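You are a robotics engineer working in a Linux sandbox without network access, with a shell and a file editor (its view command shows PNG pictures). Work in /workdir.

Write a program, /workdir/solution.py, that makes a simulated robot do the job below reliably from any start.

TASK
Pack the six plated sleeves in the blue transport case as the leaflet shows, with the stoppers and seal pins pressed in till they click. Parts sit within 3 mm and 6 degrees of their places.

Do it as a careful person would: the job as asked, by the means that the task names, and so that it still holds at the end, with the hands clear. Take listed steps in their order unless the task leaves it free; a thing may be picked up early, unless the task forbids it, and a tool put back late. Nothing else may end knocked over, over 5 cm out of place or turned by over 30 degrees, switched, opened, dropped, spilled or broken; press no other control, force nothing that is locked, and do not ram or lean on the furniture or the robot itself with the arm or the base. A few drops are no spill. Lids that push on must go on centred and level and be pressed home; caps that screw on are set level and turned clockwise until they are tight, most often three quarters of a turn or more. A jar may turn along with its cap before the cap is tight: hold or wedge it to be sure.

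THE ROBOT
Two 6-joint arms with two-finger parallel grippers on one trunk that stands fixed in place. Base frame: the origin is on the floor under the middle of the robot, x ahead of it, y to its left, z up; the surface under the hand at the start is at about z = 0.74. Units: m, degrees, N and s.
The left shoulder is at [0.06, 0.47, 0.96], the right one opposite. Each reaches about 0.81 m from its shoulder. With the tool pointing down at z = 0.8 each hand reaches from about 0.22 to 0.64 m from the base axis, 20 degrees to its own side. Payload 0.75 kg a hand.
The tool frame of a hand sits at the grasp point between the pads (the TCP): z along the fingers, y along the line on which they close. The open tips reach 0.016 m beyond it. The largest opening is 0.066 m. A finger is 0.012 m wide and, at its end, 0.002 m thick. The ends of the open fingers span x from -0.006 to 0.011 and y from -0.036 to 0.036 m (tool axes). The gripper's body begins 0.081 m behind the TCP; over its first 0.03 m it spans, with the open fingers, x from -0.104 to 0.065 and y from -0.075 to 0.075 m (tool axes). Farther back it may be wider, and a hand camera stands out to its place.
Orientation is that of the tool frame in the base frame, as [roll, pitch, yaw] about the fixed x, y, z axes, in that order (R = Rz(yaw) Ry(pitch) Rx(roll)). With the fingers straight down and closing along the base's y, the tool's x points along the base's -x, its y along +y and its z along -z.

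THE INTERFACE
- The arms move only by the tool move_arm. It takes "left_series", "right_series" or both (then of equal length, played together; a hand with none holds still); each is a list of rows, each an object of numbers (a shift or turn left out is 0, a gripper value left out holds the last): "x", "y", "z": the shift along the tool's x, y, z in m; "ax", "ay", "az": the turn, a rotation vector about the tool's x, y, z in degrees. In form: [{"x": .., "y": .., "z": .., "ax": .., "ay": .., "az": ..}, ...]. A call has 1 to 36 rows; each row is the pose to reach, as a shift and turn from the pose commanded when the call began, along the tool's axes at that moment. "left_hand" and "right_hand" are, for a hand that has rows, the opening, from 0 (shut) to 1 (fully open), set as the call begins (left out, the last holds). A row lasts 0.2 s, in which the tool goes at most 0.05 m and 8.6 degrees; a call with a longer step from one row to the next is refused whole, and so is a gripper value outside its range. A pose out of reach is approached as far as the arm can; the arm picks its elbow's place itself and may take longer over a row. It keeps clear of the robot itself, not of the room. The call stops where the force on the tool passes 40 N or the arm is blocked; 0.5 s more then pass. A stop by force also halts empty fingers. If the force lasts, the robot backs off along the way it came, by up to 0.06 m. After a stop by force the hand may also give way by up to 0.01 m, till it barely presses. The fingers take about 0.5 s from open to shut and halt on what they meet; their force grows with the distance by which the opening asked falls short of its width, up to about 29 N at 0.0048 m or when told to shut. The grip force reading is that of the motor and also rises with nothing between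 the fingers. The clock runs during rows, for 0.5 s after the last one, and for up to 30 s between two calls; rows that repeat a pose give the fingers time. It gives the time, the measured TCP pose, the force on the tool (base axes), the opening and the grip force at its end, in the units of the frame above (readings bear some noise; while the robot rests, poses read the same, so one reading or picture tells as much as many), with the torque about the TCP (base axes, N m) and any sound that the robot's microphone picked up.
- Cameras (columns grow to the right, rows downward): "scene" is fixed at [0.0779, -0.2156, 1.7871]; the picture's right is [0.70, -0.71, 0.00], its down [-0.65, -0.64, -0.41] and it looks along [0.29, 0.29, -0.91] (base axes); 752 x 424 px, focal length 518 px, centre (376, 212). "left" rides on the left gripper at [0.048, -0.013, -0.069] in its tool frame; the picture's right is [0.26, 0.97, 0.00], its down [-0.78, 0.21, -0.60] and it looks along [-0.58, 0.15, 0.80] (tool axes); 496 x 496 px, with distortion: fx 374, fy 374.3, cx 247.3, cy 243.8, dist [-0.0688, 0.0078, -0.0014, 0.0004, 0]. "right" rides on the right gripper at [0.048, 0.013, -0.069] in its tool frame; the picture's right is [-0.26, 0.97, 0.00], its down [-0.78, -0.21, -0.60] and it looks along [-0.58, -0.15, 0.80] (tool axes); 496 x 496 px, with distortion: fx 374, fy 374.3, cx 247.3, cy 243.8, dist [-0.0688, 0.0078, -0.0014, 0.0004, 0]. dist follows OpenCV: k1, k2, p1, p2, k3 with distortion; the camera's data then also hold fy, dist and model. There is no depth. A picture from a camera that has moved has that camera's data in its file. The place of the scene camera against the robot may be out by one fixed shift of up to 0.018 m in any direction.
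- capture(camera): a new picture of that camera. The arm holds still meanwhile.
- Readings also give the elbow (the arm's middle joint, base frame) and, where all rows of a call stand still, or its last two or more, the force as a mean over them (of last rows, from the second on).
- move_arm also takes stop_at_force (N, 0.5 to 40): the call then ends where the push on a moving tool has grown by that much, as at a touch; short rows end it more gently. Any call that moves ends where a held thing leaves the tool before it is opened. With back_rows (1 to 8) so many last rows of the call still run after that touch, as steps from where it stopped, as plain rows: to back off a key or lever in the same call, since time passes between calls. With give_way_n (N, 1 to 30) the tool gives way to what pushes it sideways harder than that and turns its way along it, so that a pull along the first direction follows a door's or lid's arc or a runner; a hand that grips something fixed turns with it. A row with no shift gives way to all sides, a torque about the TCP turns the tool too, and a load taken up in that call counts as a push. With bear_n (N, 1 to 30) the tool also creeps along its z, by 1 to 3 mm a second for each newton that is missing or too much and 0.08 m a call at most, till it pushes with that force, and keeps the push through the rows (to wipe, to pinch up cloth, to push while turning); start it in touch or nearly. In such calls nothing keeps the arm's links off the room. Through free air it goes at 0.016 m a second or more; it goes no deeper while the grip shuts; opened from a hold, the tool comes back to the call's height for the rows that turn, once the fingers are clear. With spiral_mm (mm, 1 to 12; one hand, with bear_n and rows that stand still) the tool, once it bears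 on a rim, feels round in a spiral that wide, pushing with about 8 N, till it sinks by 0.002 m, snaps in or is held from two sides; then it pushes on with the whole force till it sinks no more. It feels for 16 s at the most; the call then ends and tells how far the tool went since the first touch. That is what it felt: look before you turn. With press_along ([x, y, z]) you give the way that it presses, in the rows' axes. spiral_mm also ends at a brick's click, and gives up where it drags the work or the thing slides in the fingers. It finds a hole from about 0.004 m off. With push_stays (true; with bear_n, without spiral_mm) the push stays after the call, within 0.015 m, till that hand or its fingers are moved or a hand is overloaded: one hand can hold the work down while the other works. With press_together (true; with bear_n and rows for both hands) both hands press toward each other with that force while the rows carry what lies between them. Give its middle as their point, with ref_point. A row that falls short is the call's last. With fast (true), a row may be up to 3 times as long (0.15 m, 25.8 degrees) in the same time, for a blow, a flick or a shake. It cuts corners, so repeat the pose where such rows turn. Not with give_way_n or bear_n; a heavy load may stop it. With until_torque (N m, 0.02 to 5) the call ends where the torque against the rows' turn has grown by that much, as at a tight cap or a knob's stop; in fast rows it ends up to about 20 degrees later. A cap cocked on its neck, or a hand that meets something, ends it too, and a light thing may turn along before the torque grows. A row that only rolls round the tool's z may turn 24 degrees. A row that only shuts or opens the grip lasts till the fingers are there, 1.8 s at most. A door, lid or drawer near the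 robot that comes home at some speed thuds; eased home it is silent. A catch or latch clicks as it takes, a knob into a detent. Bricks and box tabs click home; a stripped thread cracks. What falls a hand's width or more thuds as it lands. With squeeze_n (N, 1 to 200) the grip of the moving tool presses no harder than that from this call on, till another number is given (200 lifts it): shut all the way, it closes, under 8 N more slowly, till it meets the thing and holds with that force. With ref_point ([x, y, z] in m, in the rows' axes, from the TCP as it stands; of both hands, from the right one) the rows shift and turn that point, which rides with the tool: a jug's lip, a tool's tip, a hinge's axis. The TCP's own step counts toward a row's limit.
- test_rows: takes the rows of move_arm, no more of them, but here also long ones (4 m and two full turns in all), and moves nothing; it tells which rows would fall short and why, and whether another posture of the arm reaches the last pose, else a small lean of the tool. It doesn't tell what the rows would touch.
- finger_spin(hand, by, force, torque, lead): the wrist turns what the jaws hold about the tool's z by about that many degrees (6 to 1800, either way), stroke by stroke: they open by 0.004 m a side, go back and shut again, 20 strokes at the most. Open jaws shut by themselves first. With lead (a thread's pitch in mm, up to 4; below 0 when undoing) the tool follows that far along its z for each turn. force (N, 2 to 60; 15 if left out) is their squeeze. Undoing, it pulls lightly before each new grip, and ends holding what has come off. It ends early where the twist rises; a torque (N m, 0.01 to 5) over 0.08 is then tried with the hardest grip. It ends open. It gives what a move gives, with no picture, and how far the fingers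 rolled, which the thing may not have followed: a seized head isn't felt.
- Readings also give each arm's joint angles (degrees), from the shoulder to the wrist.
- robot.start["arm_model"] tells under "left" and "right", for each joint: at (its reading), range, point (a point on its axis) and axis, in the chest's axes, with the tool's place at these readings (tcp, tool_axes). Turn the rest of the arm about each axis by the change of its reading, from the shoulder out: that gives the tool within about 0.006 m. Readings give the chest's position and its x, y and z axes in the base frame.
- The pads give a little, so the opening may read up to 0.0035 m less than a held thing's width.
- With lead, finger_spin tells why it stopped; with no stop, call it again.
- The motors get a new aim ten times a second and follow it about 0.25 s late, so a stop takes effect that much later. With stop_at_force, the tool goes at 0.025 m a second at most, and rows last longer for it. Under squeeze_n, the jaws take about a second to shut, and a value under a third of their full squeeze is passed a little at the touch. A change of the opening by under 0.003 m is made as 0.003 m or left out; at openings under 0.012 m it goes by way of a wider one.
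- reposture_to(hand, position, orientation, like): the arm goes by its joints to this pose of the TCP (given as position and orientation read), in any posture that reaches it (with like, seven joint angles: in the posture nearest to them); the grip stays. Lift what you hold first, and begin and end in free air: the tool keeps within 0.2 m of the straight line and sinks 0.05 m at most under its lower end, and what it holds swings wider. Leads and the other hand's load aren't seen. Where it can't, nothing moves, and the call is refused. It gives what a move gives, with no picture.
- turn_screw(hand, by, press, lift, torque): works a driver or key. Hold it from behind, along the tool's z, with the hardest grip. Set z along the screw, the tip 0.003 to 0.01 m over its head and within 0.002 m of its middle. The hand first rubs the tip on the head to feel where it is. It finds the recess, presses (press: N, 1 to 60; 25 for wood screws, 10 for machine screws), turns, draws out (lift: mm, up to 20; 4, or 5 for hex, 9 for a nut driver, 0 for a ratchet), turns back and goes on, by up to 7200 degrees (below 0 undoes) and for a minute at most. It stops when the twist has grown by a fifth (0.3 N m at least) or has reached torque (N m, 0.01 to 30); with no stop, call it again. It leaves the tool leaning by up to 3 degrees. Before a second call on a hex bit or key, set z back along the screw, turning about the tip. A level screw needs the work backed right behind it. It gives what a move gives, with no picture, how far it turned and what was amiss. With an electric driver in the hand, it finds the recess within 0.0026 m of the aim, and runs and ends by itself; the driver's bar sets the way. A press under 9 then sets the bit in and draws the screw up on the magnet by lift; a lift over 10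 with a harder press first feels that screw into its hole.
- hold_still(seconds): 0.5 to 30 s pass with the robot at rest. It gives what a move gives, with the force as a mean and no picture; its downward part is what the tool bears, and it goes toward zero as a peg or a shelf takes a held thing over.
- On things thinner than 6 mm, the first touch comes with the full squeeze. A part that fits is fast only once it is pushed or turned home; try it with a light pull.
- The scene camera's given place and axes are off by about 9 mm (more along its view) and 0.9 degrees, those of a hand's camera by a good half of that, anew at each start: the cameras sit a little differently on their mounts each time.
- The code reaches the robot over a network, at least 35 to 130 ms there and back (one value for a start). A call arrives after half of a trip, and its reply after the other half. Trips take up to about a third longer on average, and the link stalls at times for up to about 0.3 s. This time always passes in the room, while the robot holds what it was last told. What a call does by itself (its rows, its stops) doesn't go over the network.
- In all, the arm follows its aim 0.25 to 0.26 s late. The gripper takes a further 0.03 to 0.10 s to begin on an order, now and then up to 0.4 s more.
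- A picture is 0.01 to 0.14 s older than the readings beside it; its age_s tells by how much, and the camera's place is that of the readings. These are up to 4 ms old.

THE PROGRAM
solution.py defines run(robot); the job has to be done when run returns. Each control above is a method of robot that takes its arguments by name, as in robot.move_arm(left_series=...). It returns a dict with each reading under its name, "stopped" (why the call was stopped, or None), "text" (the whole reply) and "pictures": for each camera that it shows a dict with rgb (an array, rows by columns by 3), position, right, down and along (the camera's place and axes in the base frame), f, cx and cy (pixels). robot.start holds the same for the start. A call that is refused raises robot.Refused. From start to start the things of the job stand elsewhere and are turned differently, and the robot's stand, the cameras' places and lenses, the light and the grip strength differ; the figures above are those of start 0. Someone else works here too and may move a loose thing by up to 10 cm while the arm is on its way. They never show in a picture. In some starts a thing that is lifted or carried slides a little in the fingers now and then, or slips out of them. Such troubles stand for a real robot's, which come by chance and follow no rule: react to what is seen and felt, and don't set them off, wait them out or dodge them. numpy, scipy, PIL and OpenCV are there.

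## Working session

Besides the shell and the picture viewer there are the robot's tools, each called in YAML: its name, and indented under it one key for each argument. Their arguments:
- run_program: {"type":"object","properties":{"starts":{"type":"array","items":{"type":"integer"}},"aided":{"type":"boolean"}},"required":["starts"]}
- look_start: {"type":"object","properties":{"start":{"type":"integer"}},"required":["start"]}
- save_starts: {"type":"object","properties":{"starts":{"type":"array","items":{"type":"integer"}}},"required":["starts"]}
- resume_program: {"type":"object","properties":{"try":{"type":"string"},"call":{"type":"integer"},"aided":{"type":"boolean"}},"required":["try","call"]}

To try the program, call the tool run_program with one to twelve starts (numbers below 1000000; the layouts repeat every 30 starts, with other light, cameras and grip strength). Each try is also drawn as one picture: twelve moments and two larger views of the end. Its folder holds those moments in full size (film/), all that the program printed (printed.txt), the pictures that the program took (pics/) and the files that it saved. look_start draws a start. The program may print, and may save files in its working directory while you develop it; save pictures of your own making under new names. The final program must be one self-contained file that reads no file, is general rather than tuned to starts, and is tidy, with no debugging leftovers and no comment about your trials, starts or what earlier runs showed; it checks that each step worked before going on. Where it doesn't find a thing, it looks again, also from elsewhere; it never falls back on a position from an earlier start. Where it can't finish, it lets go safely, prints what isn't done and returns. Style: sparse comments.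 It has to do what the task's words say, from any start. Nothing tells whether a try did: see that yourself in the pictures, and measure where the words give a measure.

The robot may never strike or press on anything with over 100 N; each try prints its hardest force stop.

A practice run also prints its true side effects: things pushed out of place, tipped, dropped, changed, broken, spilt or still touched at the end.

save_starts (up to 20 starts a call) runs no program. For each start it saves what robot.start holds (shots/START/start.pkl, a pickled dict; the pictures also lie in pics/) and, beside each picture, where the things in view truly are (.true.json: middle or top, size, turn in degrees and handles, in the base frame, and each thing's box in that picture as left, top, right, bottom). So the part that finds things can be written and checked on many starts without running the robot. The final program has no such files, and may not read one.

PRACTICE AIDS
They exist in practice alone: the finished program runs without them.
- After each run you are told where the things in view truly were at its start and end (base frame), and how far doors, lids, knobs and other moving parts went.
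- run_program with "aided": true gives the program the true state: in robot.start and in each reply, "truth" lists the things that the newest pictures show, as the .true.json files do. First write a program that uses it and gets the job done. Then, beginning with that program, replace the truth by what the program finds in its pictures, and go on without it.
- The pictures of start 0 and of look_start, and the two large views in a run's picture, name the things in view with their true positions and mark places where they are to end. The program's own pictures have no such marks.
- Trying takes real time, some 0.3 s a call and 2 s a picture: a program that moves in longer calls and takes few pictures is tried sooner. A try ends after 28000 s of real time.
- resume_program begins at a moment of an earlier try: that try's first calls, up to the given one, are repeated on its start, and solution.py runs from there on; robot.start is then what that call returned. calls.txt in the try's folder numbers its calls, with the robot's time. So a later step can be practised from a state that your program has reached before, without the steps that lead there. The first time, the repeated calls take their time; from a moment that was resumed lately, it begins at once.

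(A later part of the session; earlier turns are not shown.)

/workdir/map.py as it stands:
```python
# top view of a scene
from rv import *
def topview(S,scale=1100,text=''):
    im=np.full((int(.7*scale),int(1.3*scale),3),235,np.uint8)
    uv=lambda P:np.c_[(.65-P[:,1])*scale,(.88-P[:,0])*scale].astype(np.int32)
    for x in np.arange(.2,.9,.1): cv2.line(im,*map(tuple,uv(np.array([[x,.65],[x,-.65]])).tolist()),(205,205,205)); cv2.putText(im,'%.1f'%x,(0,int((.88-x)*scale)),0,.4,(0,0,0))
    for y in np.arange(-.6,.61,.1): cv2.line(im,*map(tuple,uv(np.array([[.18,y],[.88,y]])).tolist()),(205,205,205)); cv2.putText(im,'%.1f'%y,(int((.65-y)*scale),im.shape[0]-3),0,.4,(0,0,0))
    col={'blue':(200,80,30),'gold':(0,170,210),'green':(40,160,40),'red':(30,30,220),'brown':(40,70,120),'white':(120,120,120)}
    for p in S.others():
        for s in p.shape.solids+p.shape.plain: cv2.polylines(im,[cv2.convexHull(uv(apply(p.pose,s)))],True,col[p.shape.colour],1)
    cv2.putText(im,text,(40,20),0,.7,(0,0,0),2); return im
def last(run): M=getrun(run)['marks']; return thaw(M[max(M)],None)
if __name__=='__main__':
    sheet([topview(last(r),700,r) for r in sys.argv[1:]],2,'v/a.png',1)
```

```bash
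cd /workdir && ls && wc -l src/*.py && cat mk.sh && cat src/a_geom.py src/b_arm.py
```

```text
__pycache__
calib.pkl
devtools.py
ed.py
hull.npy
jt.py
lagfit.py
lay.py
load.py
map.py
mk.sh
mkscenes.py
mon.sh
mon.txt
old
ov.py
pics
runs
rv.py
sheet.py
shots
sim.py
solution.py
src
st.sh
start0
t1.py
t10.py
t12.py
t13.py
t14.py
t15.py
t16.py
t17.py
t18.py
t19.py
t2.py
t20.py
t21.py
t22.py
t23.py
t24.py
t25.py
t26.py
t27.py
t28.py
t29.py
t3.py
t30.py
t31.py
t4.py
tops.pkl
v
   118 src/a_geom.py
   245 src/b_arm.py
   107 src/c_shapes.py
   328 src/d_vision.py
    81 src/dev.py
     6 src/e10.py
    16 src/e11.py
    21 src/e12.py
    83 src/e_space.py
   271 src/f_scene.py
   171 src/g_plan.py
   246 src/h_work.py
   393 src/i_job.py
  2086 total
#!/bin/bash
# mk.sh [experiment [run call]]
cd /workdir/src; cat [a-z]_*.py ${1:+dev.py $1.py} > ../solution.py
if [ -n "$1" ]; then python3 - "$2" "$3" >> ../solution.py <<'PY'
import sys,glob,pickle,base64
if sys.argv[1]:
    a,*b=sys.argv[1].split('_')
    m=pickle.load(open(glob.glob('/workdir/runs/%03d_*%s'%(int(a),'start'+b[0] if b else ''))[0]+'/log.pkl','rb'))['marks']; n=int(sys.argv[2])
    print('RESUME=(%d,%r)'%(n,base64.b64encode(pickle.dumps(m[n],2)).decode()))
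else: print('RESUME=None')
PY
fi
python3 -m py_compile ../solution.py
"""Packs the plated sleeves into the transport case, step by step as the leaflet shows."""
import functools
import heapq

import cv2
import numpy as np
from scipy.optimize import least_squares
from scipy.spatial import ConvexHull
from scipy.spatial.transform import Rotation

TABLE = 0.74
MM = 0.001
norm = np.linalg.norm


class Trouble(Exception):
    """A step could not be done."""


class Stuck(Trouble):
    """No grasp leads on from how things stand."""


class Missing(Trouble):
    """A search of the whole table was in vain."""


class Lost(Trouble):
    """A part is not where it was thought to be."""

    def __init__(self, part, dropped=False):
        super().__init__(f'the {part.shape.name} slipped from the hand' if dropped else f'lost sight of the {part.shape.name}')
        self.part, self.dropped = part, dropped


# ---------------------------------------------------------------- geometry

def pose(R=np.eye(3), p=(0, 0, 0)):
    R, p = np.asarray(R, float), np.asarray(p, float)
    T = np.zeros(np.broadcast_shapes(R.shape[:-2], p.shape[:-1]) + (4, 4))
    T[..., :3, :3], T[..., :3, 3], T[..., 3, 3] = R, p, 1
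    return T


def shift(x=0, y=0, z=0):
    return pose(p=np.stack(np.broadcast_arrays(x, y, z), -1))


def turn(axis, degrees):
    a = np.radians(degrees)
    i, j = {'x': (1, 2), 'y': (2, 0), 'z': (0, 1)}[axis]
    T = np.tile(np.eye(4), np.shape(a) + (1, 1))
    T[..., i, i] = T[..., j, j] = np.cos(a)
    T[..., j, i], T[..., i, j] = np.sin(a), -np.sin(a)
    return T


def inv(T):
    R = np.swapaxes(T[..., :3, :3], -1, -2)
    return pose(R, -(R @ T[..., :3, 3:])[..., 0])


def apply(T, X):
    X = np.asarray(X, float)
    if X.ndim == 1:
        return T[..., :3, :3] @ X + T[..., :3, 3]
    return X @ np.swapaxes(T[..., :3, :3], -1, -2) + T[..., None, :3, 3]


def twist(x):
    x = np.asarray(x, float)
    return pose(Rotation.from_rotvec(x[..., 3:]).as_matrix(), x[..., :3])


def untwist(T):
    return np.concatenate([T[..., :3, 3], Rotation.from_matrix(T[..., :3, :3]).as_rotvec()], -1)


def adjoint(T):
    A = np.kron(np.eye(2), T[:3, :3])
    A[:3, 3:] = np.cross(T[:3, 3], T[:3, :3].T).T
    return A


def spread(mm, degrees):
    """Covariance of a pose from its standard deviations."""
    return np.diag(np.r_[np.broadcast_to(mm, 3) * MM, np.radians(np.broadcast_to(degrees, 3))] ** 2)


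def about(point, degrees):
    """A turn round the vertical through a point."""
    return pose(p=point) @ turn('z', degrees) @ pose(p=-np.asarray(point))


def on_table(x, y, yaw=0, z=0):
    return shift(x, y, TABLE + z) @ turn('z', yaw)


def yaw_of(T):
    return np.degrees(np.arctan2(T[..., 1, 0], T[..., 0, 0]))


def lean_of(T):
    return np.degrees(np.arccos(np.clip(T[..., 2, 2], -1, 1)))


def wrap(degrees, period=360):
    return (degrees + period / 2) % period - period / 2


def grid(*axes):
    return [a.ravel() for a in np.meshgrid(*axes, indexing='ij')]


def aim(azimuth, tilt):
    """Tool pointing down, then swung by tilt towards azimuth, its camera behind."""
    return turn('z', azimuth) @ turn('y', 180 - np.asarray(tilt, float))


# ---------------------------------------------------------------- arms

LIMITS = np.array([[-170, 170], [-60, 70], [20, 160], [-105, 105], [7, 122], [-170, 170]], float)
STIFFNESS = np.array([1.5, 4.0, 4.0, 0.86, 1.6, 0.4])
FRICTION = np.array([0.11, 0.69, 0.28, 0.07, 0.07, 0.03])
OPENING, SHUT, STRETCHED = 0.066, 0.0008, 50


class Arm:
    """Kinematics, calibration and friction-compensated motion of one arm."""

    def __init__(self, robot, side):
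        self.robot, self.side = robot, side
        self.sign = 1 if side == 'left' else -1
        model = robot.start['arm_model'][side]
        points = np.array(model['point'])
        self.shoulder = points[1] + robot.start['chest position']
        upper = points[3] - points[1]
        self.upper = norm(upper)
        self.crank = np.degrees(np.arctan2(norm(upper[:2]), upper[2])) - model['at'][1]
        self.fore, self.hand = norm(points[5] - points[3]), norm(points[5] - model['tcp'])
        self.note(robot.start)
        self.mount = inv(self.fk(self.q)) @ camera_pose(robot.start['pictures'][side])
        self.calibrate(np.zeros(21))
        self.lag = np.array([-FRICTION, FRICTION])
        self.load, self.grasp, self.choice = None, None, None
        self.woods, self.parked, self.snaps = [], False, 0
        self.command, self.in_step = self.q + self.droop(self.q), False

    def calibrate(self, x):
        self.calibration, self.offset, self.flex = x, x[:6], x[18:]
        self.flange = twist(x[6:12])
        self.base = shift(*self.shoulder) @ twist(x[12:18]) @ shift(*-self.shoulder)

    def frames(self, q):
        q = np.moveaxis(np.asarray(q, float), -1, 0)
        f1 = shift(*self.shoulder) @ turn('z', q[0])
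        f2 = f1 @ turn('y', q[1] + self.crank)
        f3 = f2 @ shift(z=self.upper) @ turn('y', q[2] - self.crank - 90)
        f4 = f3 @ shift(self.fore) @ turn('x', q[3])
        f5 = f4 @ turn('y', q[4])
        return f1, f2, f3, f4, f5, f5 @ turn('x', q[5]) @ shift(self.hand) @ turn('y', 90)

    def fk(self, q):
        return self.frames(q)[5]

    def ik(self, T):
        w = T[..., :3, 3] - self.hand * T[..., :3, 2] - self.shoulder
        r, d = norm(w[..., :2], axis=-1), norm(w, axis=-1)
        a, b = self.upper, self.fore
        bend = np.arccos(np.clip((d * d - a * a - b * b) / (2 * a * b), -1, 1))
        rise = np.arctan2(r, w[..., 2]) - np.arctan2(b * np.sin(bend), a + b * np.cos(bend))
        q1, q2, q3 = np.degrees([np.arctan2(w[..., 1], w[..., 0]), rise, bend])
        q2, q3 = q2 - self.crank, q3 + self.crank
        W = inv(turn('z', q1) @ turn('y', q2 + q3 - 90)) @ T @ turn('y', -90)
        wrist = np.degrees([np.arctan2(W[..., 1, 0], -W[..., 2, 0]), np.arccos(np.clip(W[..., 0, 0], -1, 1)),
                            np.arctan2(W[..., 0, 1], W[..., 0, 2])])
        return np.stack([q1, q2, q3, *wrist], -1)

    def sag(self, q):
        error = np.zeros(np.shape(q)) + self.offset
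        pitch = np.radians(np.cumsum(np.asarray(q)[..., [1, 2, 4]], -1))
        error[..., [1, 2, 4]] += self.flex * (np.sin(pitch) - [0.5, 0.9, 0.2])
        return error

    def tool(self, q=None):
        q = self.q if q is None else q
        return self.base @ self.fk(q + self.sag(q)) @ self.flange

    def joints(self, T):
        q = self.ik(inv(self.base) @ T @ inv(self.flange))
        return q - self.sag(q - self.offset)

    def climb(self, T, heights):
        """Joint angles up from a pose, drawn towards the shoulder where the arm would stretch too far."""
        T, full = shift(z=heights) @ T, self.upper + self.fore
        wrist = T[:, :3, 3] - self.hand * T[:, :3, 2] - self.shoulder
        span = np.clip(norm(wrist[0]), 0.955 * full, 0.996 * full)
        excess = np.maximum(1 - np.sqrt(np.maximum(span ** 2 - wrist[:, 2] ** 2, 0)) / norm(wrist[:, :2], axis=1), 0)
        return np.clip(self.joints(shift(-wrist[:, 0] * excess, -wrist[:, 1] * excess) @ T), *LIMITS.T)

    def jacobian(self, q, point):
        """Motion of a point of the tool, in m and rad per rad."""
        frames = self.frames(q)
        axes = np.array([f[:3, k] for f, k in zip(frames, (2, 1, 1, 0, 1, 2))])
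        at = apply(frames[5], point)
        return np.vstack([np.cross(axes, at - np.array([f[:3, 3] for f in frames])).T, axes.T])

    @staticmethod
    def slack(q):
        return np.minimum(q - LIMITS[:, 0], LIMITS[:, 1] - q).min(-1)

    def note(self, reply):
        get = lambda name: reply[f'{self.side}_{name}']
        R = Rotation.from_euler('xyz', get('orientation'), degrees=True).as_matrix()
        self.q = self.ik(pose(R, get('position')))
        self.width, self.force = get('grip_width'), np.array(get('ft_force'))

    def droop(self, q):
        """The lead that the joints need to bear the arm and its load."""
        weight = self.load.shape.weight if self.load else 0
        own = np.array([0, -0.41 - 1.2 * np.sin(np.radians(q[1] + self.crank)), -0.44, 0, -0.09, -0.12])
        return own + weight * self.jacobian(q, (0, 0, 0))[2] / STIFFNESS

    def sync(self):
        """Gives the controller an absolute aim, so that its relative rows are known exactly."""
        T = self.fk(self.command)
        try:
            reply = self.robot.reposture_to(hand=self.side, position=T[:3, 3].tolist(), like=np.insert(self.command, 2, 0).tolist(),
                                            orientation=Rotation.from_matrix(T[:3, :3]).as_euler('xyz', degrees=True).tolist())
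        except self.robot.Refused:
            return
        self.note(reply)
        self.in_step = not reply['stopped']

    def send(self, commands, width=None, **options):
        """Plays commanded joint angles as rows; tells whether all of them ran."""
        rows, last = [], self.command
        for q in commands:
            fine = self.fk(np.linspace(last, q, 9))
            step = 8 * norm(untwist(inv(fine[:-1]) @ fine[1:]).reshape(8, 2, 3), axis=2).max(0)
            n = int(max(step[0] / 0.046, np.degrees(step[1]) / 8, abs(q - last).max() / 12)) + 1
            rows += list(np.linspace(last, q, n + 1)[1:])
            last = q
        if width is not None:
            options[f'{self.side}_hand'] = float(np.clip(width / OPENING, 0, 1))
        while rows:
            steps = untwist(inv(self.fk(self.command)) @ self.fk(rows[:36]))
            steps[:, 3:] = np.degrees(steps[:, 3:])
            n = max(1, int(np.cumprod(norm(steps[:, 3:], axis=1) < 150).sum()))
            series = [dict(zip(('x', 'y', 'z', 'ax', 'ay', 'az'), s.tolist())) for s in steps[:n]]
            reply = self.robot.move_arm(**{f'{self.side}_series': series}, **options)
            self.note(reply)
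            self.snaps += 'snap' in reply['text']
            self.command, rows = rows[n - 1], rows[n:]
            short = reply['stopped'] or 'out of reach' in reply['text']
            if short:
                self.command, self.in_step = self.q if reply['stopped'] else self.q + self.droop(self.q), False
            if self.load and (self.width < SHUT or 'left the tool' in reply['text']):
                part, self.load = self.load, None
                part.pose = self.tool() @ self.grasp
                raise Lost(part, dropped=True)
            if short:
                return False
        return True

    def follow(self, path, learn=True, wiggle=True, **options):
        """Runs through joint angles, leading each joint by its friction lag."""
        before, last, lead = self.q, self.q, self.command - self.q - self.droop(self.q)
        commands, way = [], np.zeros(6)
        for q in path:
            moves = abs(q - last) > 0.03
            way = np.where(moves, np.sign(q - last), way)
            lead = np.where(moves, np.where(way > 0, self.lag[1], self.lag[0]), lead)
            last = np.where(moves, q, last)
            commands.append(last + lead + self.droop(last))
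        # A slight roll before the end makes the controller take even the smallest step.
        done = self.send(commands[:-1] + [commands[-1] + [0, 0, 0, 0, 0, 1.2 * wiggle]] + commands[-1:] * 2, **options)
        if done and learn:
            miss = np.where(way != 0, last - self.q, 0)
            slid = (way * (self.q - before) > 0.08) | (abs(last - before) > 1) | (way * miss > 0)
            self.lag += np.clip(miss * slid, -0.5, 0.5) * np.where([way < 0, way > 0], 0.4, 0.15)
        return done

    def line(self, T, step=0.012, **options):
        """Straight move of the tool."""
        here = self.tool()
        d = untwist(inv(here) @ T)
        n = int(max(norm(d[:3]) / step, np.degrees(norm(d[3:])) / (step * 200))) + 1
        return self.follow(self.joints(here @ twist(np.outer(ease(n), d))), **options)

    def settle(self, T, point, mm=(0.45, 0.45, 1.2), degrees=0.8, tries=10):
        """Nudges the joints till a point of the tool and its turn are where T has them."""
        scale = np.r_[np.array(mm) * MM, np.radians(np.broadcast_to(degrees, 3))]
        for k in range(tries):
            here = self.tool()
            error = np.r_[apply(T, point) - apply(here, point), untwist(T @ inv(here))[3:]] / scale
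            if abs(error).max() < 1 + 0.12 * k:
                break
            J = self.jacobian(self.q, point) * np.radians(1) / scale[:, None]
            cost = np.array([8, 12, 8, 1, 1, 1.]) ** 2 / max(1, abs(error).max() / 2) ** 2
            dq = np.linalg.solve(J.T @ J + np.diag(cost), J.T @ error)
            idle = abs(dq) < [0.05, 0.08, 0.06, 0.04, 0.04, 0.1]
            dq = np.linalg.solve(J.T @ J + np.diag(cost + idle * 1e6), J.T @ error)
            if not self.follow([self.q + dq]):
                break
        dbg('    settle', k, error * scale * [1e3, 1e3, 1e3, 57, 57, 57])

    def height(self, T, point):
        return (apply(self.tool(), point) - apply(T, point))[2]

    def lower(self, T, point, step=0.004, force=5.5):
        """Comes down on a pose by short steps, so that any touch is light; gives the height left."""
        left, stalls, trim = self.height(T, point), 0, np.zeros(6)
        while left > MM and stalls < (1 if self.force[2] > force else 4):
            wanted = min(step, left)
            q = self.joints(shift(z=left - wanted) @ T)
            self.follow([q + trim], learn=False, wiggle=False)
            trim += 0.45 * (q - self.q)
            left, before = self.height(T, point), left
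            stalls = stalls + 1 if before - left < 0.25 * wanted else 0
            dbg('    lower', (apply(self.tool(), point) - apply(T, point)) * 1e3, 'Fz', self.force[2])
        return left

    def press(self, point, depth):
        """Pushes a point of the tool straight down, harder step by step, till something snaps."""
        start, trim = self.tool(), np.zeros(6)
        for force in np.arange(4, 36, 3):
            moved = apply(self.tool(), point) - apply(start, point)
            if self.snaps or norm(moved[:2]) > 0.004 or moved[2] < -depth:
                break
            wanted = self.joints(shift(z=moved[2]) @ start)
            trim += 0.7 * (wanted - self.q)
            load = -force * self.jacobian(self.q, point)[2] / STIFFNESS
            lead = self.droop(self.q) + self.lag.mean(0) + np.clip(load * 4, -1, 1) * (self.lag[1] - self.lag[0]) / 2
            if not self.send([np.clip(wanted + lead + load + trim, *LIMITS.T)] * 2):
                break
        dbg('    press', force, (apply(self.tool(), point) - apply(start, point)) * 1e3, 'F', self.force, self.snaps)
        self.send(np.linspace(self.command, self.q + self.droop(self.q) + self.lag.mean(0), 5)[1:])

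    def grip(self, width, **options):
        return self.send([self.command] * 2, width, **options)


def folded(path, elbow):
    """A path that goes on to bend a stretched arm; shoulder and elbow never turn against each other, as their friction would read as a blow."""
    bend = elbow - path[-1, 2]
    for way in ([0, -0.67, 0, 0, 0.67, 0], [0, 0.15, 1, 0, -1.15, 0]) if bend > 2 else ():
        path = np.vstack([path, path[-1] + np.outer(ease(int(bend / 2.5) + 1), way) * bend])
    return np.clip(path, *LIMITS.T)


def ease(n):
    """n or a few more fractions that rise gently from 0 to 1."""
    if n < 3:
        return np.arange(1, n + 1) / n
    speed = np.cumsum(np.r_[0.35, 0.7, np.ones(n - 1), 0.7, 0.35, 0.12])
    return speed / speed[-1]


def camera_pose(picture):
    axes = np.array([picture['right'], picture['down'], picture['along']]).T
    return pose(Rotation.from_matrix(axes).as_matrix(), picture['position'])
```

```bash
cd /workdir && cat src/c_shapes.py src/e_space.py
```

```text
# ---------------------------------------------------------------- shapes (given in mm)

def box(x, y, z):
    """Corners of a box; a single number is a half-width."""
    return np.array(grid(*[(-a, a) if np.isscalar(a) else a for a in (x, y, z)]), float).T


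def lathe(*profile, sides=40):
    a = (np.arange(sides) + 0.5) * 2 * np.pi / sides
    return np.vstack([np.c_[r * np.cos(a), r * np.sin(a), np.full(sides, z)] for r, z in profile])


def rounded(x, y, z, radius):
    ball = lathe(*[(radius * np.cos(a), radius * np.sin(a)) for a in np.radians((-75, -45, -15, 15, 45, 75))], sides=12)
    return np.where(ball > 0, [x, y, z[1]], [-x, -y, z[0]]) + ball - radius * np.sign(ball)


def mirrored(solid, axis):
    return [solid, solid * np.where(np.arange(3) == axis, -1, 1)]


class Shape:
    """Convex solids: those that show the shape's colour, and plain ones that only hide and collide."""

    def __init__(self, name, colour, solids, plain=(), weight=0):
        self.name, self.colour, self.weight = name, colour, weight
        self.solids, self.plain = [s * MM for s in solids], [s * MM for s in plain]
        self.planes = [np.unique(ConvexHull(s).equations.round(6), axis=0) for s in self.solids + self.plain]
        self.corners = np.vstack(self.solids + self.plain)
        self.centre = (self.corners.min(0) + self.corners.max(0)) / 2
        self.radius = norm(self.corners - self.centre, axis=1).max()
        self.rests, self.falls = [], []


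class Part:
    """A thing at a place: on its own in the base frame, or packed and then in the frame of its holder."""

    def __init__(self, shape, place, holder=None):
        self.shape, self.place, self.holder = shape, place, holder
        self.patches, self.failures, self.merit = None, 0, 0

    @property
    def pose(self):
        return self.holder.pose @ self.place if self.holder else self.place

    @pose.setter
    def pose(self, where):
        self.place = inv(self.holder.pose) @ where if self.holder else where

    @property
    def centre(self):
        return apply(self.pose, self.shape.centre)

    @property
    def fallen(self):
        return all(abs(lean_of(self.pose) - lean_of(rest)) > 30 for rest in self.shape.rests[:1])


def finger_solids(width):
    blade = np.vstack([box((-1.4, 8.8), (0, 1.7), (16,)), box((-21.3, 20.7), (5.7, 26.2), (-40.5,))])
    knuckle = lathe((9.5, 7), (9.5, 26), sides=20)[:, [0, 2, 1]] + [19.5, 0, -51]
    root = box((-26, 22), (6.5, 27), (-62, -41))
    return [s for solid in (blade, knuckle, root) for s in mirrored(solid * MM + [0, width * 0.505, 0], 1)]


CASE = Shape('case', 'blue', [
    box(68.7, 46.2, (0, 3)),
    *mirrored(np.vstack([box((66, 69), 44.6, (0, 34.8)), box((66, 67.15), 44.5, (40,))]), 0),
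    *mirrored(np.vstack([box(66.9, (43.5, 46.4), (0, 34.8)), box(66.9, (43.5, 44.5), (40,))]), 1),
    *mirrored(box((66, 68.7), 46.2, (0, 20)), 0),
    *mirrored(box((68, 73), 46.45, (16.7, 19.7)), 0), *mirrored(box(69, (46, 50.6), (16.7, 19.7)), 1),
    *mirrored(box((68, 109), 11.6, (0, 20)), 0)], weight=2)
LONG = Shape('long divider', 'white', [
    *mirrored(np.vstack([box((24.5, 65.5), 1.5, (0, 31)), box((26.4, 65.5), 1.5, (34,))]), 0),
    np.vstack([box(20.5, 1.5, (0, 31)), box(18.6, 1.5, (34,))]), box(65.5, 1.5, (0, 17))])
SHORT = Shape('short divider', 'white', [
    *mirrored(np.vstack([box((2, 43), 1.5, (3, 34)), box((3.9, 43), 1.5, (0,))]), 0), box(43, 1.5, (17, 34))])
SLEEVE = Shape('sleeve', 'gold', [lathe((16.3, 0), (17.05, 0.7), (17.05, 57.4), (16.4, 58))], weight=1.4)
BORE = Shape('bore', 'dark', [lathe((11, 56.9), (11, 57))])
STOPPER = Shape('stopper', 'green', [lathe((9.7, 0), (10.3, 2), (10.3, 10.5)), lathe((15.05, 10.5), (15.05, 11.6)),
                                     lathe((6.7, 11.6), (6.7, 25.3), (6, 26))])
HOOD = Shape('hood', 'blue', [rounded(35, 8, (64, 88), 3), *mirrored(box((73, 109.3), 11.6, (0, 3.7)), 0),
                              *mirrored(box((73, 75), 11.6, (0, 18)), 0)], [box(73.2, 50.3, (0, 64.5))], weight=1.6)
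CLOSED = Shape('case', 'blue', [s / MM for s in CASE.solids] + [s / MM + [0, 0, 20] for s in HOOD.solids], [HOOD.plain[0] / MM + [0, 0, 20]])
PIN = Shape('seal pin', 'red', [lathe((8.95, 15), (8.95, 31.4), (7, 33.1), sides=12), lathe((2.2, 0), (3.9, 1.8), (3.9, 15))])
RACK = Shape('rack', 'brown', [box(75.1, 50.1, (0, 18))])
BLOCK = Shape('pin block', 'brown', [box(40, 15, (0, 20))])
LEAFLET = Shape('leaflet', 'white', [np.vstack([box((0, 130), 210, (0,)), box((115, 130), 210, (265,))])])

DIVIDERS = LONG, SHORT
SMALL = SLEEVE, STOPPER, PIN
ORDER = LONG, SHORT, SLEEVE, STOPPER, HOOD, PIN


def resting(shape, *turns, yaws=(0,)):
    """Poses in which a shape stands on z = 0."""
    return [turn('z', yaw) @ shift(z=-apply(T, shape.corners)[:, 2].min()) @ T for T in turns for yaw in yaws]


UPRIGHT, ON_SIDE, UPSIDE_DOWN = turn('y', (0, 90, 180))
for kind in (CASE, CLOSED, HOOD, RACK, BLOCK):
    kind.rests = resting(kind, UPRIGHT, yaws=range(0, 180, 10))
SLEEVE.rests, SLEEVE.falls = resting(SLEEVE, UPRIGHT), resting(SLEEVE, ON_SIDE, yaws=range(0, 360, 20))
STOPPER.rests, STOPPER.falls = resting(STOPPER, UPRIGHT), resting(STOPPER, *turn('y', (62, 121.4)), yaws=range(0, 360, 30))
PIN.rests, PIN.falls = resting(PIN, ON_SIDE, yaws=range(0, 360, 20)), resting(PIN, UPSIDE_DOWN)


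# ---------------------------------------------------------------- free space

MARGINS = np.array([1.5, 4, 8, 15]) * MM
CELL, ORIGIN, CELLS = 0.0015, np.array([0.0, -0.8]), (660, 1070)


def wire(solid, step):
    """Points along the edges of a solid with eight corners, ordered as box gives them."""
    pairs = [(i, i | bit) for i in range(8) for bit in (1, 2, 4) if not i & bit]
    return np.vstack([np.linspace(solid[i], solid[j], int(norm(solid[i] - solid[j]) / step) + 2) for i, j in pairs])


BLADE = wire(np.vstack([box((-1.6, 9), (0, 1.9), (16,)), box((-22, 21), (5.7, 26.2), (-41,))]), 4.5) * MM
KNUCKLE = wire(box((-27, 31), (6, 28), (-62, -43)), 15) * MM
BODY = np.vstack([wire(box((-37, 41), 77, (-98, -68)), 20), wire(box((41, 66), 25, (-100, -70)), 25),
                  wire(box((-120, -37), 26, (-150, -92)), 28), wire(box(28, 28, (-230, -100)), 45)]) * MM


def hand_points(width):
    finger = np.vstack([BLADE, KNUCKLE]) + [0, width / 2, 0]
    return np.vstack(mirrored(finger, 1)), BODY


@functools.cache
def skin(shape, step=0.008):
    """Points that outline a shape closely enough for collision and sight tests."""
    points = []
    for solid in shape.solids + shape.plain:
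        low, high = solid.min(0), solid.max(0)
        inside = np.array(grid(*[np.linspace(a, b, int((b - a) / 0.02) + 3)[1:-1] for a, b in zip(low[:2], high)], low[2:3])).T
        points += [wire(solid, step) if len(solid) == 8 else solid, inside]
    points = np.vstack(points)
    return points[np.unique(np.round(points / step * 1.5), axis=0, return_index=True)[1]]


class Terrain:
    """Height maps of the parts, grown by each of the margins, and a map of where things may be set down."""

    def __init__(self, parts, top=None):
        self.top = top
        self.maps = np.full((len(MARGINS),) + CELLS, TABLE + 0.0012, np.float32)
        for part in parts:
            if part.patches is None or not np.array_equal(part.patches[0], part.pose):
                part.patches = part.pose.copy(), list(self.patches(part))
            for window, heights in part.patches[1]:
                self.maps[window] = np.maximum(self.maps[window], heights)

    @staticmethod
    def patches(part):
        for solid, planes in zip(part.shape.solids + part.shape.plain, part.shape.planes):
            corners, planes = apply(part.pose, solid), planes @ inv(part.pose)
            low, high = (np.clip((c[:2] - ORIGIN) / CELL, 0, CELLS).astype(int)
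                         for c in (corners.min(0) - 0.022, corners.max(0) + 0.022))
            x, y = (ORIGIN[k] + CELL * np.arange(low[k], high[k], dtype=np.float32) for k in (0, 1))
            top = np.zeros((len(MARGINS), len(x), len(y)), np.float32) + corners[:, 2].max() + MARGINS[:, None, None]
            bottom = np.zeros_like(top)
            for a, b, c, d in planes:
                z = (MARGINS[:, None, None] - a * x[:, None] - b * y - d) / (c if abs(c) > 1e-4 else 1e-4)
                top, bottom = (np.minimum(top, z), bottom) if c > -1e-4 else (top, np.maximum(bottom, z))
            yield np.s_[:, low[0]:high[0], low[1]:high[1]], np.where(top > bottom, top, 0)

    def room(self, poses, points):
        """For each pose, how many of the margins its points keep."""
        rooms, points = np.zeros(len(poses), int), np.c_[points, np.ones(len(points))].T.astype(np.float32)
        for k in range(0, len(poses), 200):
            x, y, z = (shift(*-ORIGIN) @ poses[k:k + 200])[:, :3].astype(np.float32).swapaxes(0, 1) @ points
            i, j = (np.clip(c / CELL + 0.5, 0, n - 1).astype(int) for c, n in zip((x, y), CELLS))
            rooms[k:k + 200] = (z > self.maps.reshape(len(MARGINS), -1).take(i * CELLS[1] + j, 1)).all(-1).sum(0)
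        return rooms

    def bears(self, poses, points):
        cells = np.round((apply(poses, points) - GROUND[0, 0])[..., :2] / 0.004).astype(int)
        i, j = np.moveaxis(np.clip(cells, 0, np.array(self.top.shape) - 1), -1, 0)
        return self.top[i, j].all(-1)

    def hand_room(self, poses, width):
        fingers, body = hand_points(width)
        room = self.room(poses, body)
        room = np.where(room > 2, room, 0)
        room[room > 0] = np.minimum(room[room > 0], self.room(poses[room > 0], fingers))
        return room
```

```bash
cd /workdir && cat src/g_plan.py; cat sim.py
```

```text
# ---------------------------------------------------------------- grasps and moves

TIP = np.array([3.7, 0, 16]) * MM
FLOOR, PLUGGED = 0.004, 0.048
CARRY = 3.5
SKEWS = 0, -7, 7, -14, 14, -21, 21, -28, 28, -35, 35


class Grips:
    """Ways to hold a shape: tool poses in its frame, their costs, and the turns that leave it the same."""

    def __init__(self, ways, spins, width, opening, rise):
        x, y, z, azimuth, tilt, self.cost = np.array(ways, float).T
        self.poses = shift(x * MM, y * MM, z * MM) @ aim(azimuth, tilt) @ shift(*-TIP)
        self.spins = turn('z', np.array(spins, float))
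        self.width, self.loose, self.opening, self.rise = np.array([width, width + 10, opening, rise]) * MM


def sine(degrees):
    return abs(np.sin(np.radians(degrees)))


def steepness(tilt):
    return (tilt / 40) ** 2 + 0.3 * (tilt < 0)


def across(z, beyond, tilts):
    """Grasps from the side or from below, for a round part that has fallen over."""
    return [(beyond * np.sin(np.radians(t)), 0, z, 0, t, 1) for tilt in tilts for t in (tilt, -tilt)]


TILTS, ROUND = np.r_[-55:50:5, 47.5:61:2.5], range(0, 360, 10)
GRIPS = {
    CASE: Grips([(x, -45, 29, 0, t, steepness(t) / 2 + abs(x) / 30) for x in (-45, 0, 45) for t in TILTS if t * x > -1500 and t * x < 2100] +
                [(-67.5, y, 29, 90, t, steepness(t) / 2 + 1.5) for y in (-22, 22) for t in TILTS if -800 < t * y < 1100] +
                [(x, -45, 29, 180, t, steepness(t) / 2 + abs(x) / 30) for x in (-45, 0, 45) for t in TILTS if t * x < 1500 and t * x > -2100] +
                [(-67.5, y, 29, -90, t, steepness(t) / 2 + 1.5) for y in (-22, 22) for t in TILTS if -1100 < t * y < 800],
                (0, 180), 3, 20, 30),
    LONG: Grips([(x, 0, 24, 0, t, steepness(t) + c) for x, c in ((0, 0), (-11, 0), (-34, 0.5), (-44, 1.2), (11, 0.3)) for t in TILTS],
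                (0, 180), 3, 18, 50),
    SHORT: Grips([(x, 0, 24, 0, t, steepness(t) + c) for x, c in ((-14, 0), (-20, 0.1), (14, 0.6), (20, 0.7)) for t in TILTS],
                 (0, 180), 3, 18, 50),
    SLEEVE: Grips([(0, 0, 50, 0, t, steepness(t)) for t in TILTS] + across(29, 6, (70, 90, 110)) + across(10, 3, (135,)), ROUND, 34, 50, 70),
    STOPPER: Grips([(0, 0, 15 + 4 * sine(t), 0, t, steepness(t)) for t in TILTS] + across(21.5, 2, (70, 80, 90)), ROUND, 13.4, 30, 30),
    HOOD: Grips([(x, 0, 69 + 4 * sine(t), 0, t, steepness(t) + abs(x) / 15) for x in (0, -18) for t in TILTS], (0, 180), 16, 36, 65),
    PIN: Grips([(1.5 * np.sin(np.radians(t)), 0, 24, 0, t, abs(abs(t) - 40) / 30 + 2.5 * (-60 < t < 0)) for t in range(-140, 141, 5)],
               ROUND, 17.3, 32, 30),
}


class Move:
    """One arm takes a part with a grasp and puts it at a pose: a goal, or a spot on the way."""

    def __init__(self, arm, part, choice, skew, target, goal, cost):
        self.arm, self.part, self.choice, self.skew = arm, part, choice, skew
        self.target, self.goal, self.cost = target, goal, cost
        self.grasp = GRIPS[part.shape].spins[choice[1]] @ GRIPS[part.shape].poses[choice[0]]
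        self.opening = opening(part.shape, skew)

    def reach(self, where):
        """The pose of the tool for taking the part from a pose."""
        return skewed(where @ self.grasp, self.skew)


def skewed(T, degrees):
    return about(apply(T, TIP), degrees) @ T if degrees else T


def opening(shape, skew):
    return min(GRIPS[shape].opening + abs(skew) * 0.0008, OPENING)


def strain(arm, T, width, rise, terrain):
    """How awkward each tool pose is; infinite if it is out of reach or in collision."""
    cost = np.full(T.shape[:-2], np.inf)
    ok = T[..., 2, 2] < -0.45
    q = arm.joints(T[ok])
    reached = (arm.slack(q) > 2) & (arm.slack(arm.joints(shift(z=rise) @ T[ok])) > 0)
    ok[ok], q = reached, q[reached]
    cost[ok] = (np.array([np.inf, 1.5, 0.5, 0.15, 0])[terrain.hand_room(T[ok], width)]
                + (np.maximum(78 - q[:, 2], 0) / 24) ** 2 + (np.maximum(q[:, 1] - 52, 0) / 12) ** 2
                + (np.maximum(32 - q[:, 4], 0) / 14) ** 2 + (q[:, 3] / 70) ** 2 + (q[:, 5] / 150) ** 2)
    return cost


def holds(arm, shape, states, terrain, width, skew=0):
    """For each pose of a shape and each grasp: the least cost, and the spin that gives it."""
    grips = GRIPS[shape]
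    T = np.asarray(states)[:, None, None] @ grips.spins @ grips.poses[:, None]
    level = abs(T[..., 2, 1]) < 0.12
    cost = np.full(level.shape, np.inf)
    cost[level] = strain(arm, skewed(T[level], skew), width, grips.rise, terrain)
    return cost.min(2), cost.argmin(2)


def pickups(arm, part, terrain):
    """For each grasp: the least cost of taking a part, the spin and the skew.

    Fingers that first close askew turn the part into line, which helps where no square grasp is in reach.
    """
    shape, tables = part.shape, []
    skews = np.array(SKEWS if shape in (HOOD, PIN) else [0])
    for skew in skews:
        cost, spin = holds(arm, shape, [part.pose], terrain, opening(shape, skew), skew)
        if skew:
            swept = shift(z=0.003) @ about(part.centre, [skew / 2, skew]) @ part.pose
            cost += 3 + abs(skew) / 8 + 4 * (terrain.room(swept, skin(shape)).min() < 2)
        tables.append((cost[0], spin[0]))
    cost, spin = np.swapaxes(tables, 0, 1)
    best = cost.argmin(0), np.arange(cost.shape[1])
    return cost[best], spin[best].astype(int), skews[best[0]]


def free_spots(shape, rests, terrain, number, keep_off=None):
    """Resting poses with room around them, spread over the middle of the table."""
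    x, y, k = grid(np.arange(0.29, 0.6, 0.02), np.arange(-0.4, 0.41, 0.02), range(len(rests)))
    order = np.argsort(np.hypot(x - 0.38, y / 2) + np.random.default_rng(0).uniform(0, 0.15, len(x)))[:4000]
    T = on_table(x[order], y[order]) @ np.array(rests)[k[order]]
    T = T[terrain.bears(T, skin(shape, 0.03))]
    for ground in (terrain, keep_off) if keep_off else (terrain,):
        T = T[ground.room(shift(z=0.002) @ T, skin(shape)) == len(MARGINS)]
    return list(T[:number])


def plan(arms, part, goals, terrain, relays=True):
    """The first move of the cheapest way to bring a part to one of the goals."""
    shape, grips = part.shape, GRIPS[part.shape]
    arms = [arm for arm in arms if arm.load in (None, part)]
    picks = [pickups(arm, part, terrain) for arm in arms]
    chance, best = np.random.default_rng(part.failures), None
    states, ends = [part.pose, *goals], slice(1, len(goals) + 1)
    for rests in [[], *filter(None, (shape.rests, part.fallen and shape.falls) if relays else ())]:
        states += free_spots(shape, rests, terrain, 60) if rests else []
        tables = [holds(arm, shape, states, terrain, grips.opening) for arm in arms]
        for arm, (cost, spin), pick in zip(arms, tables, picks):
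            cost[0], spin[0] = pick[:2]
            cost[ends], spin[ends] = holds(arm, shape, goals, terrain, grips.loose)
            cost += chance.uniform(0, 0.4 * min(part.failures, 4), cost.shape)
            if any(other.load for other in arms):
                cost[0] = np.inf
            if arm.load:
                cost[0, arm.choice[0]], spin[0] = 0, arm.choice[1]
        queue, done = [(0, 0, ())], set()
        while queue:
            total, i, first = heapq.heappop(queue)
            if 0 < i <= len(goals):
                a, g, j = first
                taken, put = tables[a][1][[0, j], g]
                target = states[j] @ grips.spins[put] @ inv(grips.spins[taken])
                best = Move(arms[a], part, (g, taken), picks[a][2][g], target, j - 1 if j <= len(goals) else None, total)
                break
            if i in done:
                continue
            done.add(i)
            for a, (cost, _) in enumerate(tables):
                legs = cost[i] + cost + grips.cost + CARRY
                for j in np.flatnonzero(np.isfinite(legs.min(1))):
                    heapq.heappush(queue, (total + legs[j].min(), j, first or (a, legs[j].argmin(), j)))
        if best and best.cost < 2 * CARRY + 1:
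            break
    return best


def seats(shape):
    """Where the parts of a shape belong, in the frame of the case."""
    cells = [shift(x, y, FLOOR) for x in (-0.045, 0, 0.045) for y in (-0.0225, 0.0225)]
    return {LONG: [shift(z=FLOOR)], SHORT: [shift(x, 0, FLOOR) @ turn('z', 90) for x in (-0.0225, 0.0225)],
            SLEEVE: cells, STOPPER: [cell @ shift(z=PLUGGED) for cell in cells], HOOD: [shift(z=0.02)],
            PIN: [shift(x, 0, 0.0087) for x in (-0.097, 0.097)]}[shape]
# plan-level dry run of the whole job from a surveyed state
from map import *
import time,rv,mkscenes
class R: 
    n=0; marks={}; t0=0; now=0; Refused=KeyError
LOG=[]
def take(self,m):
    q=m.arm.joints(m.reach(m.part.pose))
    if q[2]<46: LOG.append('[q3=%.0f]'%q[2])
    if m.skew: m.part.pose=about(apply(m.part.pose@m.grasp,TIP),m.skew)@m.part.pose; LOG.append('skew%d'%m.skew); return
    m.arm.load,m.arm.choice,m.arm.grasp=m.part,m.choice,inv(m.grasp); m.part.holder=None; m.part.place=shift(z=.1)@m.part.pose
    LOG.append('%s%s%.0f%s'%(m.part.shape.name.split()[-1][:2],m.arm.side[0].upper(),m.cost,'s%d'%m.skew if m.skew else ''))
def set_down(self,m): m.arm.load=None; m.part.pose=m.target; LOG[-1]+='>'
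def put(self,m): m.arm.q=m.arm.joints(m.target@m.grasp); self.tgt=m.target
def release(self,arm,holder=None): p=arm.load; arm.load=None; p.holder=holder; p.pose=self.tgt
def drag(self,m,place,foot=0):
    mo=place@inv(m.part.place); LOG.append('DRAG')
    for p in self.all(RACK)+self.loose(LONG)+self.loose(SHORT): p.pose=mo@p.pose
def nop(*a,**k): pass
for n,f in dict(take=take,set_down=set_down,slot_in=put,stand_in=put,press_in=put,cover=put,release=release,drag=drag,seek=nop,inspect=nop,see=nop,travel=nop,locate=nop,look_at=nop,straighten=nop,back_off=nop).items(): setattr(Packer,n,f)
rv.mark=rv.truth=nop
def dry(S,verbose=False):
    rv.dbg=print if verbose else nop; S.robot=R; LOG.clear(); t=time.time()
    for a in S.arms: a.parked=False
    try: S.pack()
    except Trouble as e: LOG.append('FAIL '+str(e))
    print(' '.join(LOG),'| %.0f s'%(time.time()-t),flush=True)
TOPS=pickle.load(open('tops.pkl','rb'))
def first(run):
    M=getrun(run)['marks']; S=thaw(M[min(M)],None)
    if run in TOPS: S.top=TOPS[run]
    return S
def made(s):
    S=first('23_7')
    for a in S.arms: a.calibrate(np.zeros(21))
    P,T=mkscenes.layout(s,vars(rv)); S.parts=P; S.case=S.all(CASE)[0]; S.home=None
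    L=S.all(LONG)[0]; mid=min(S.all(SHORT),key=lambda p:norm(p.centre-L.centre)); P.append(Part(RACK,on_table(*mid.centre[:2],yaw_of(L.pose))))
    far=min(p.centre[0] for p in P)>.335; S.top=(GROUND[...,0]>(.326 if far else .276))&(GROUND[...,1]>S.case.centre[1]-.41)
    P.append(Part(BLOCK,on_table(.4 if far else .345,S.case.centre[1],90)))
    for shape in(STOPPER,PIN,PIN): P.append(Part(shape,free_spots(shape,shape.rests,S.terrain(),9)[-1]))
    return S
if __name__=='__main__':
    for r in sys.argv[1:]:
        if r!='-v': print(r,end=': '); dry(first(r) if '_' in r else made(int(r)),'-v' in sys.argv)
```

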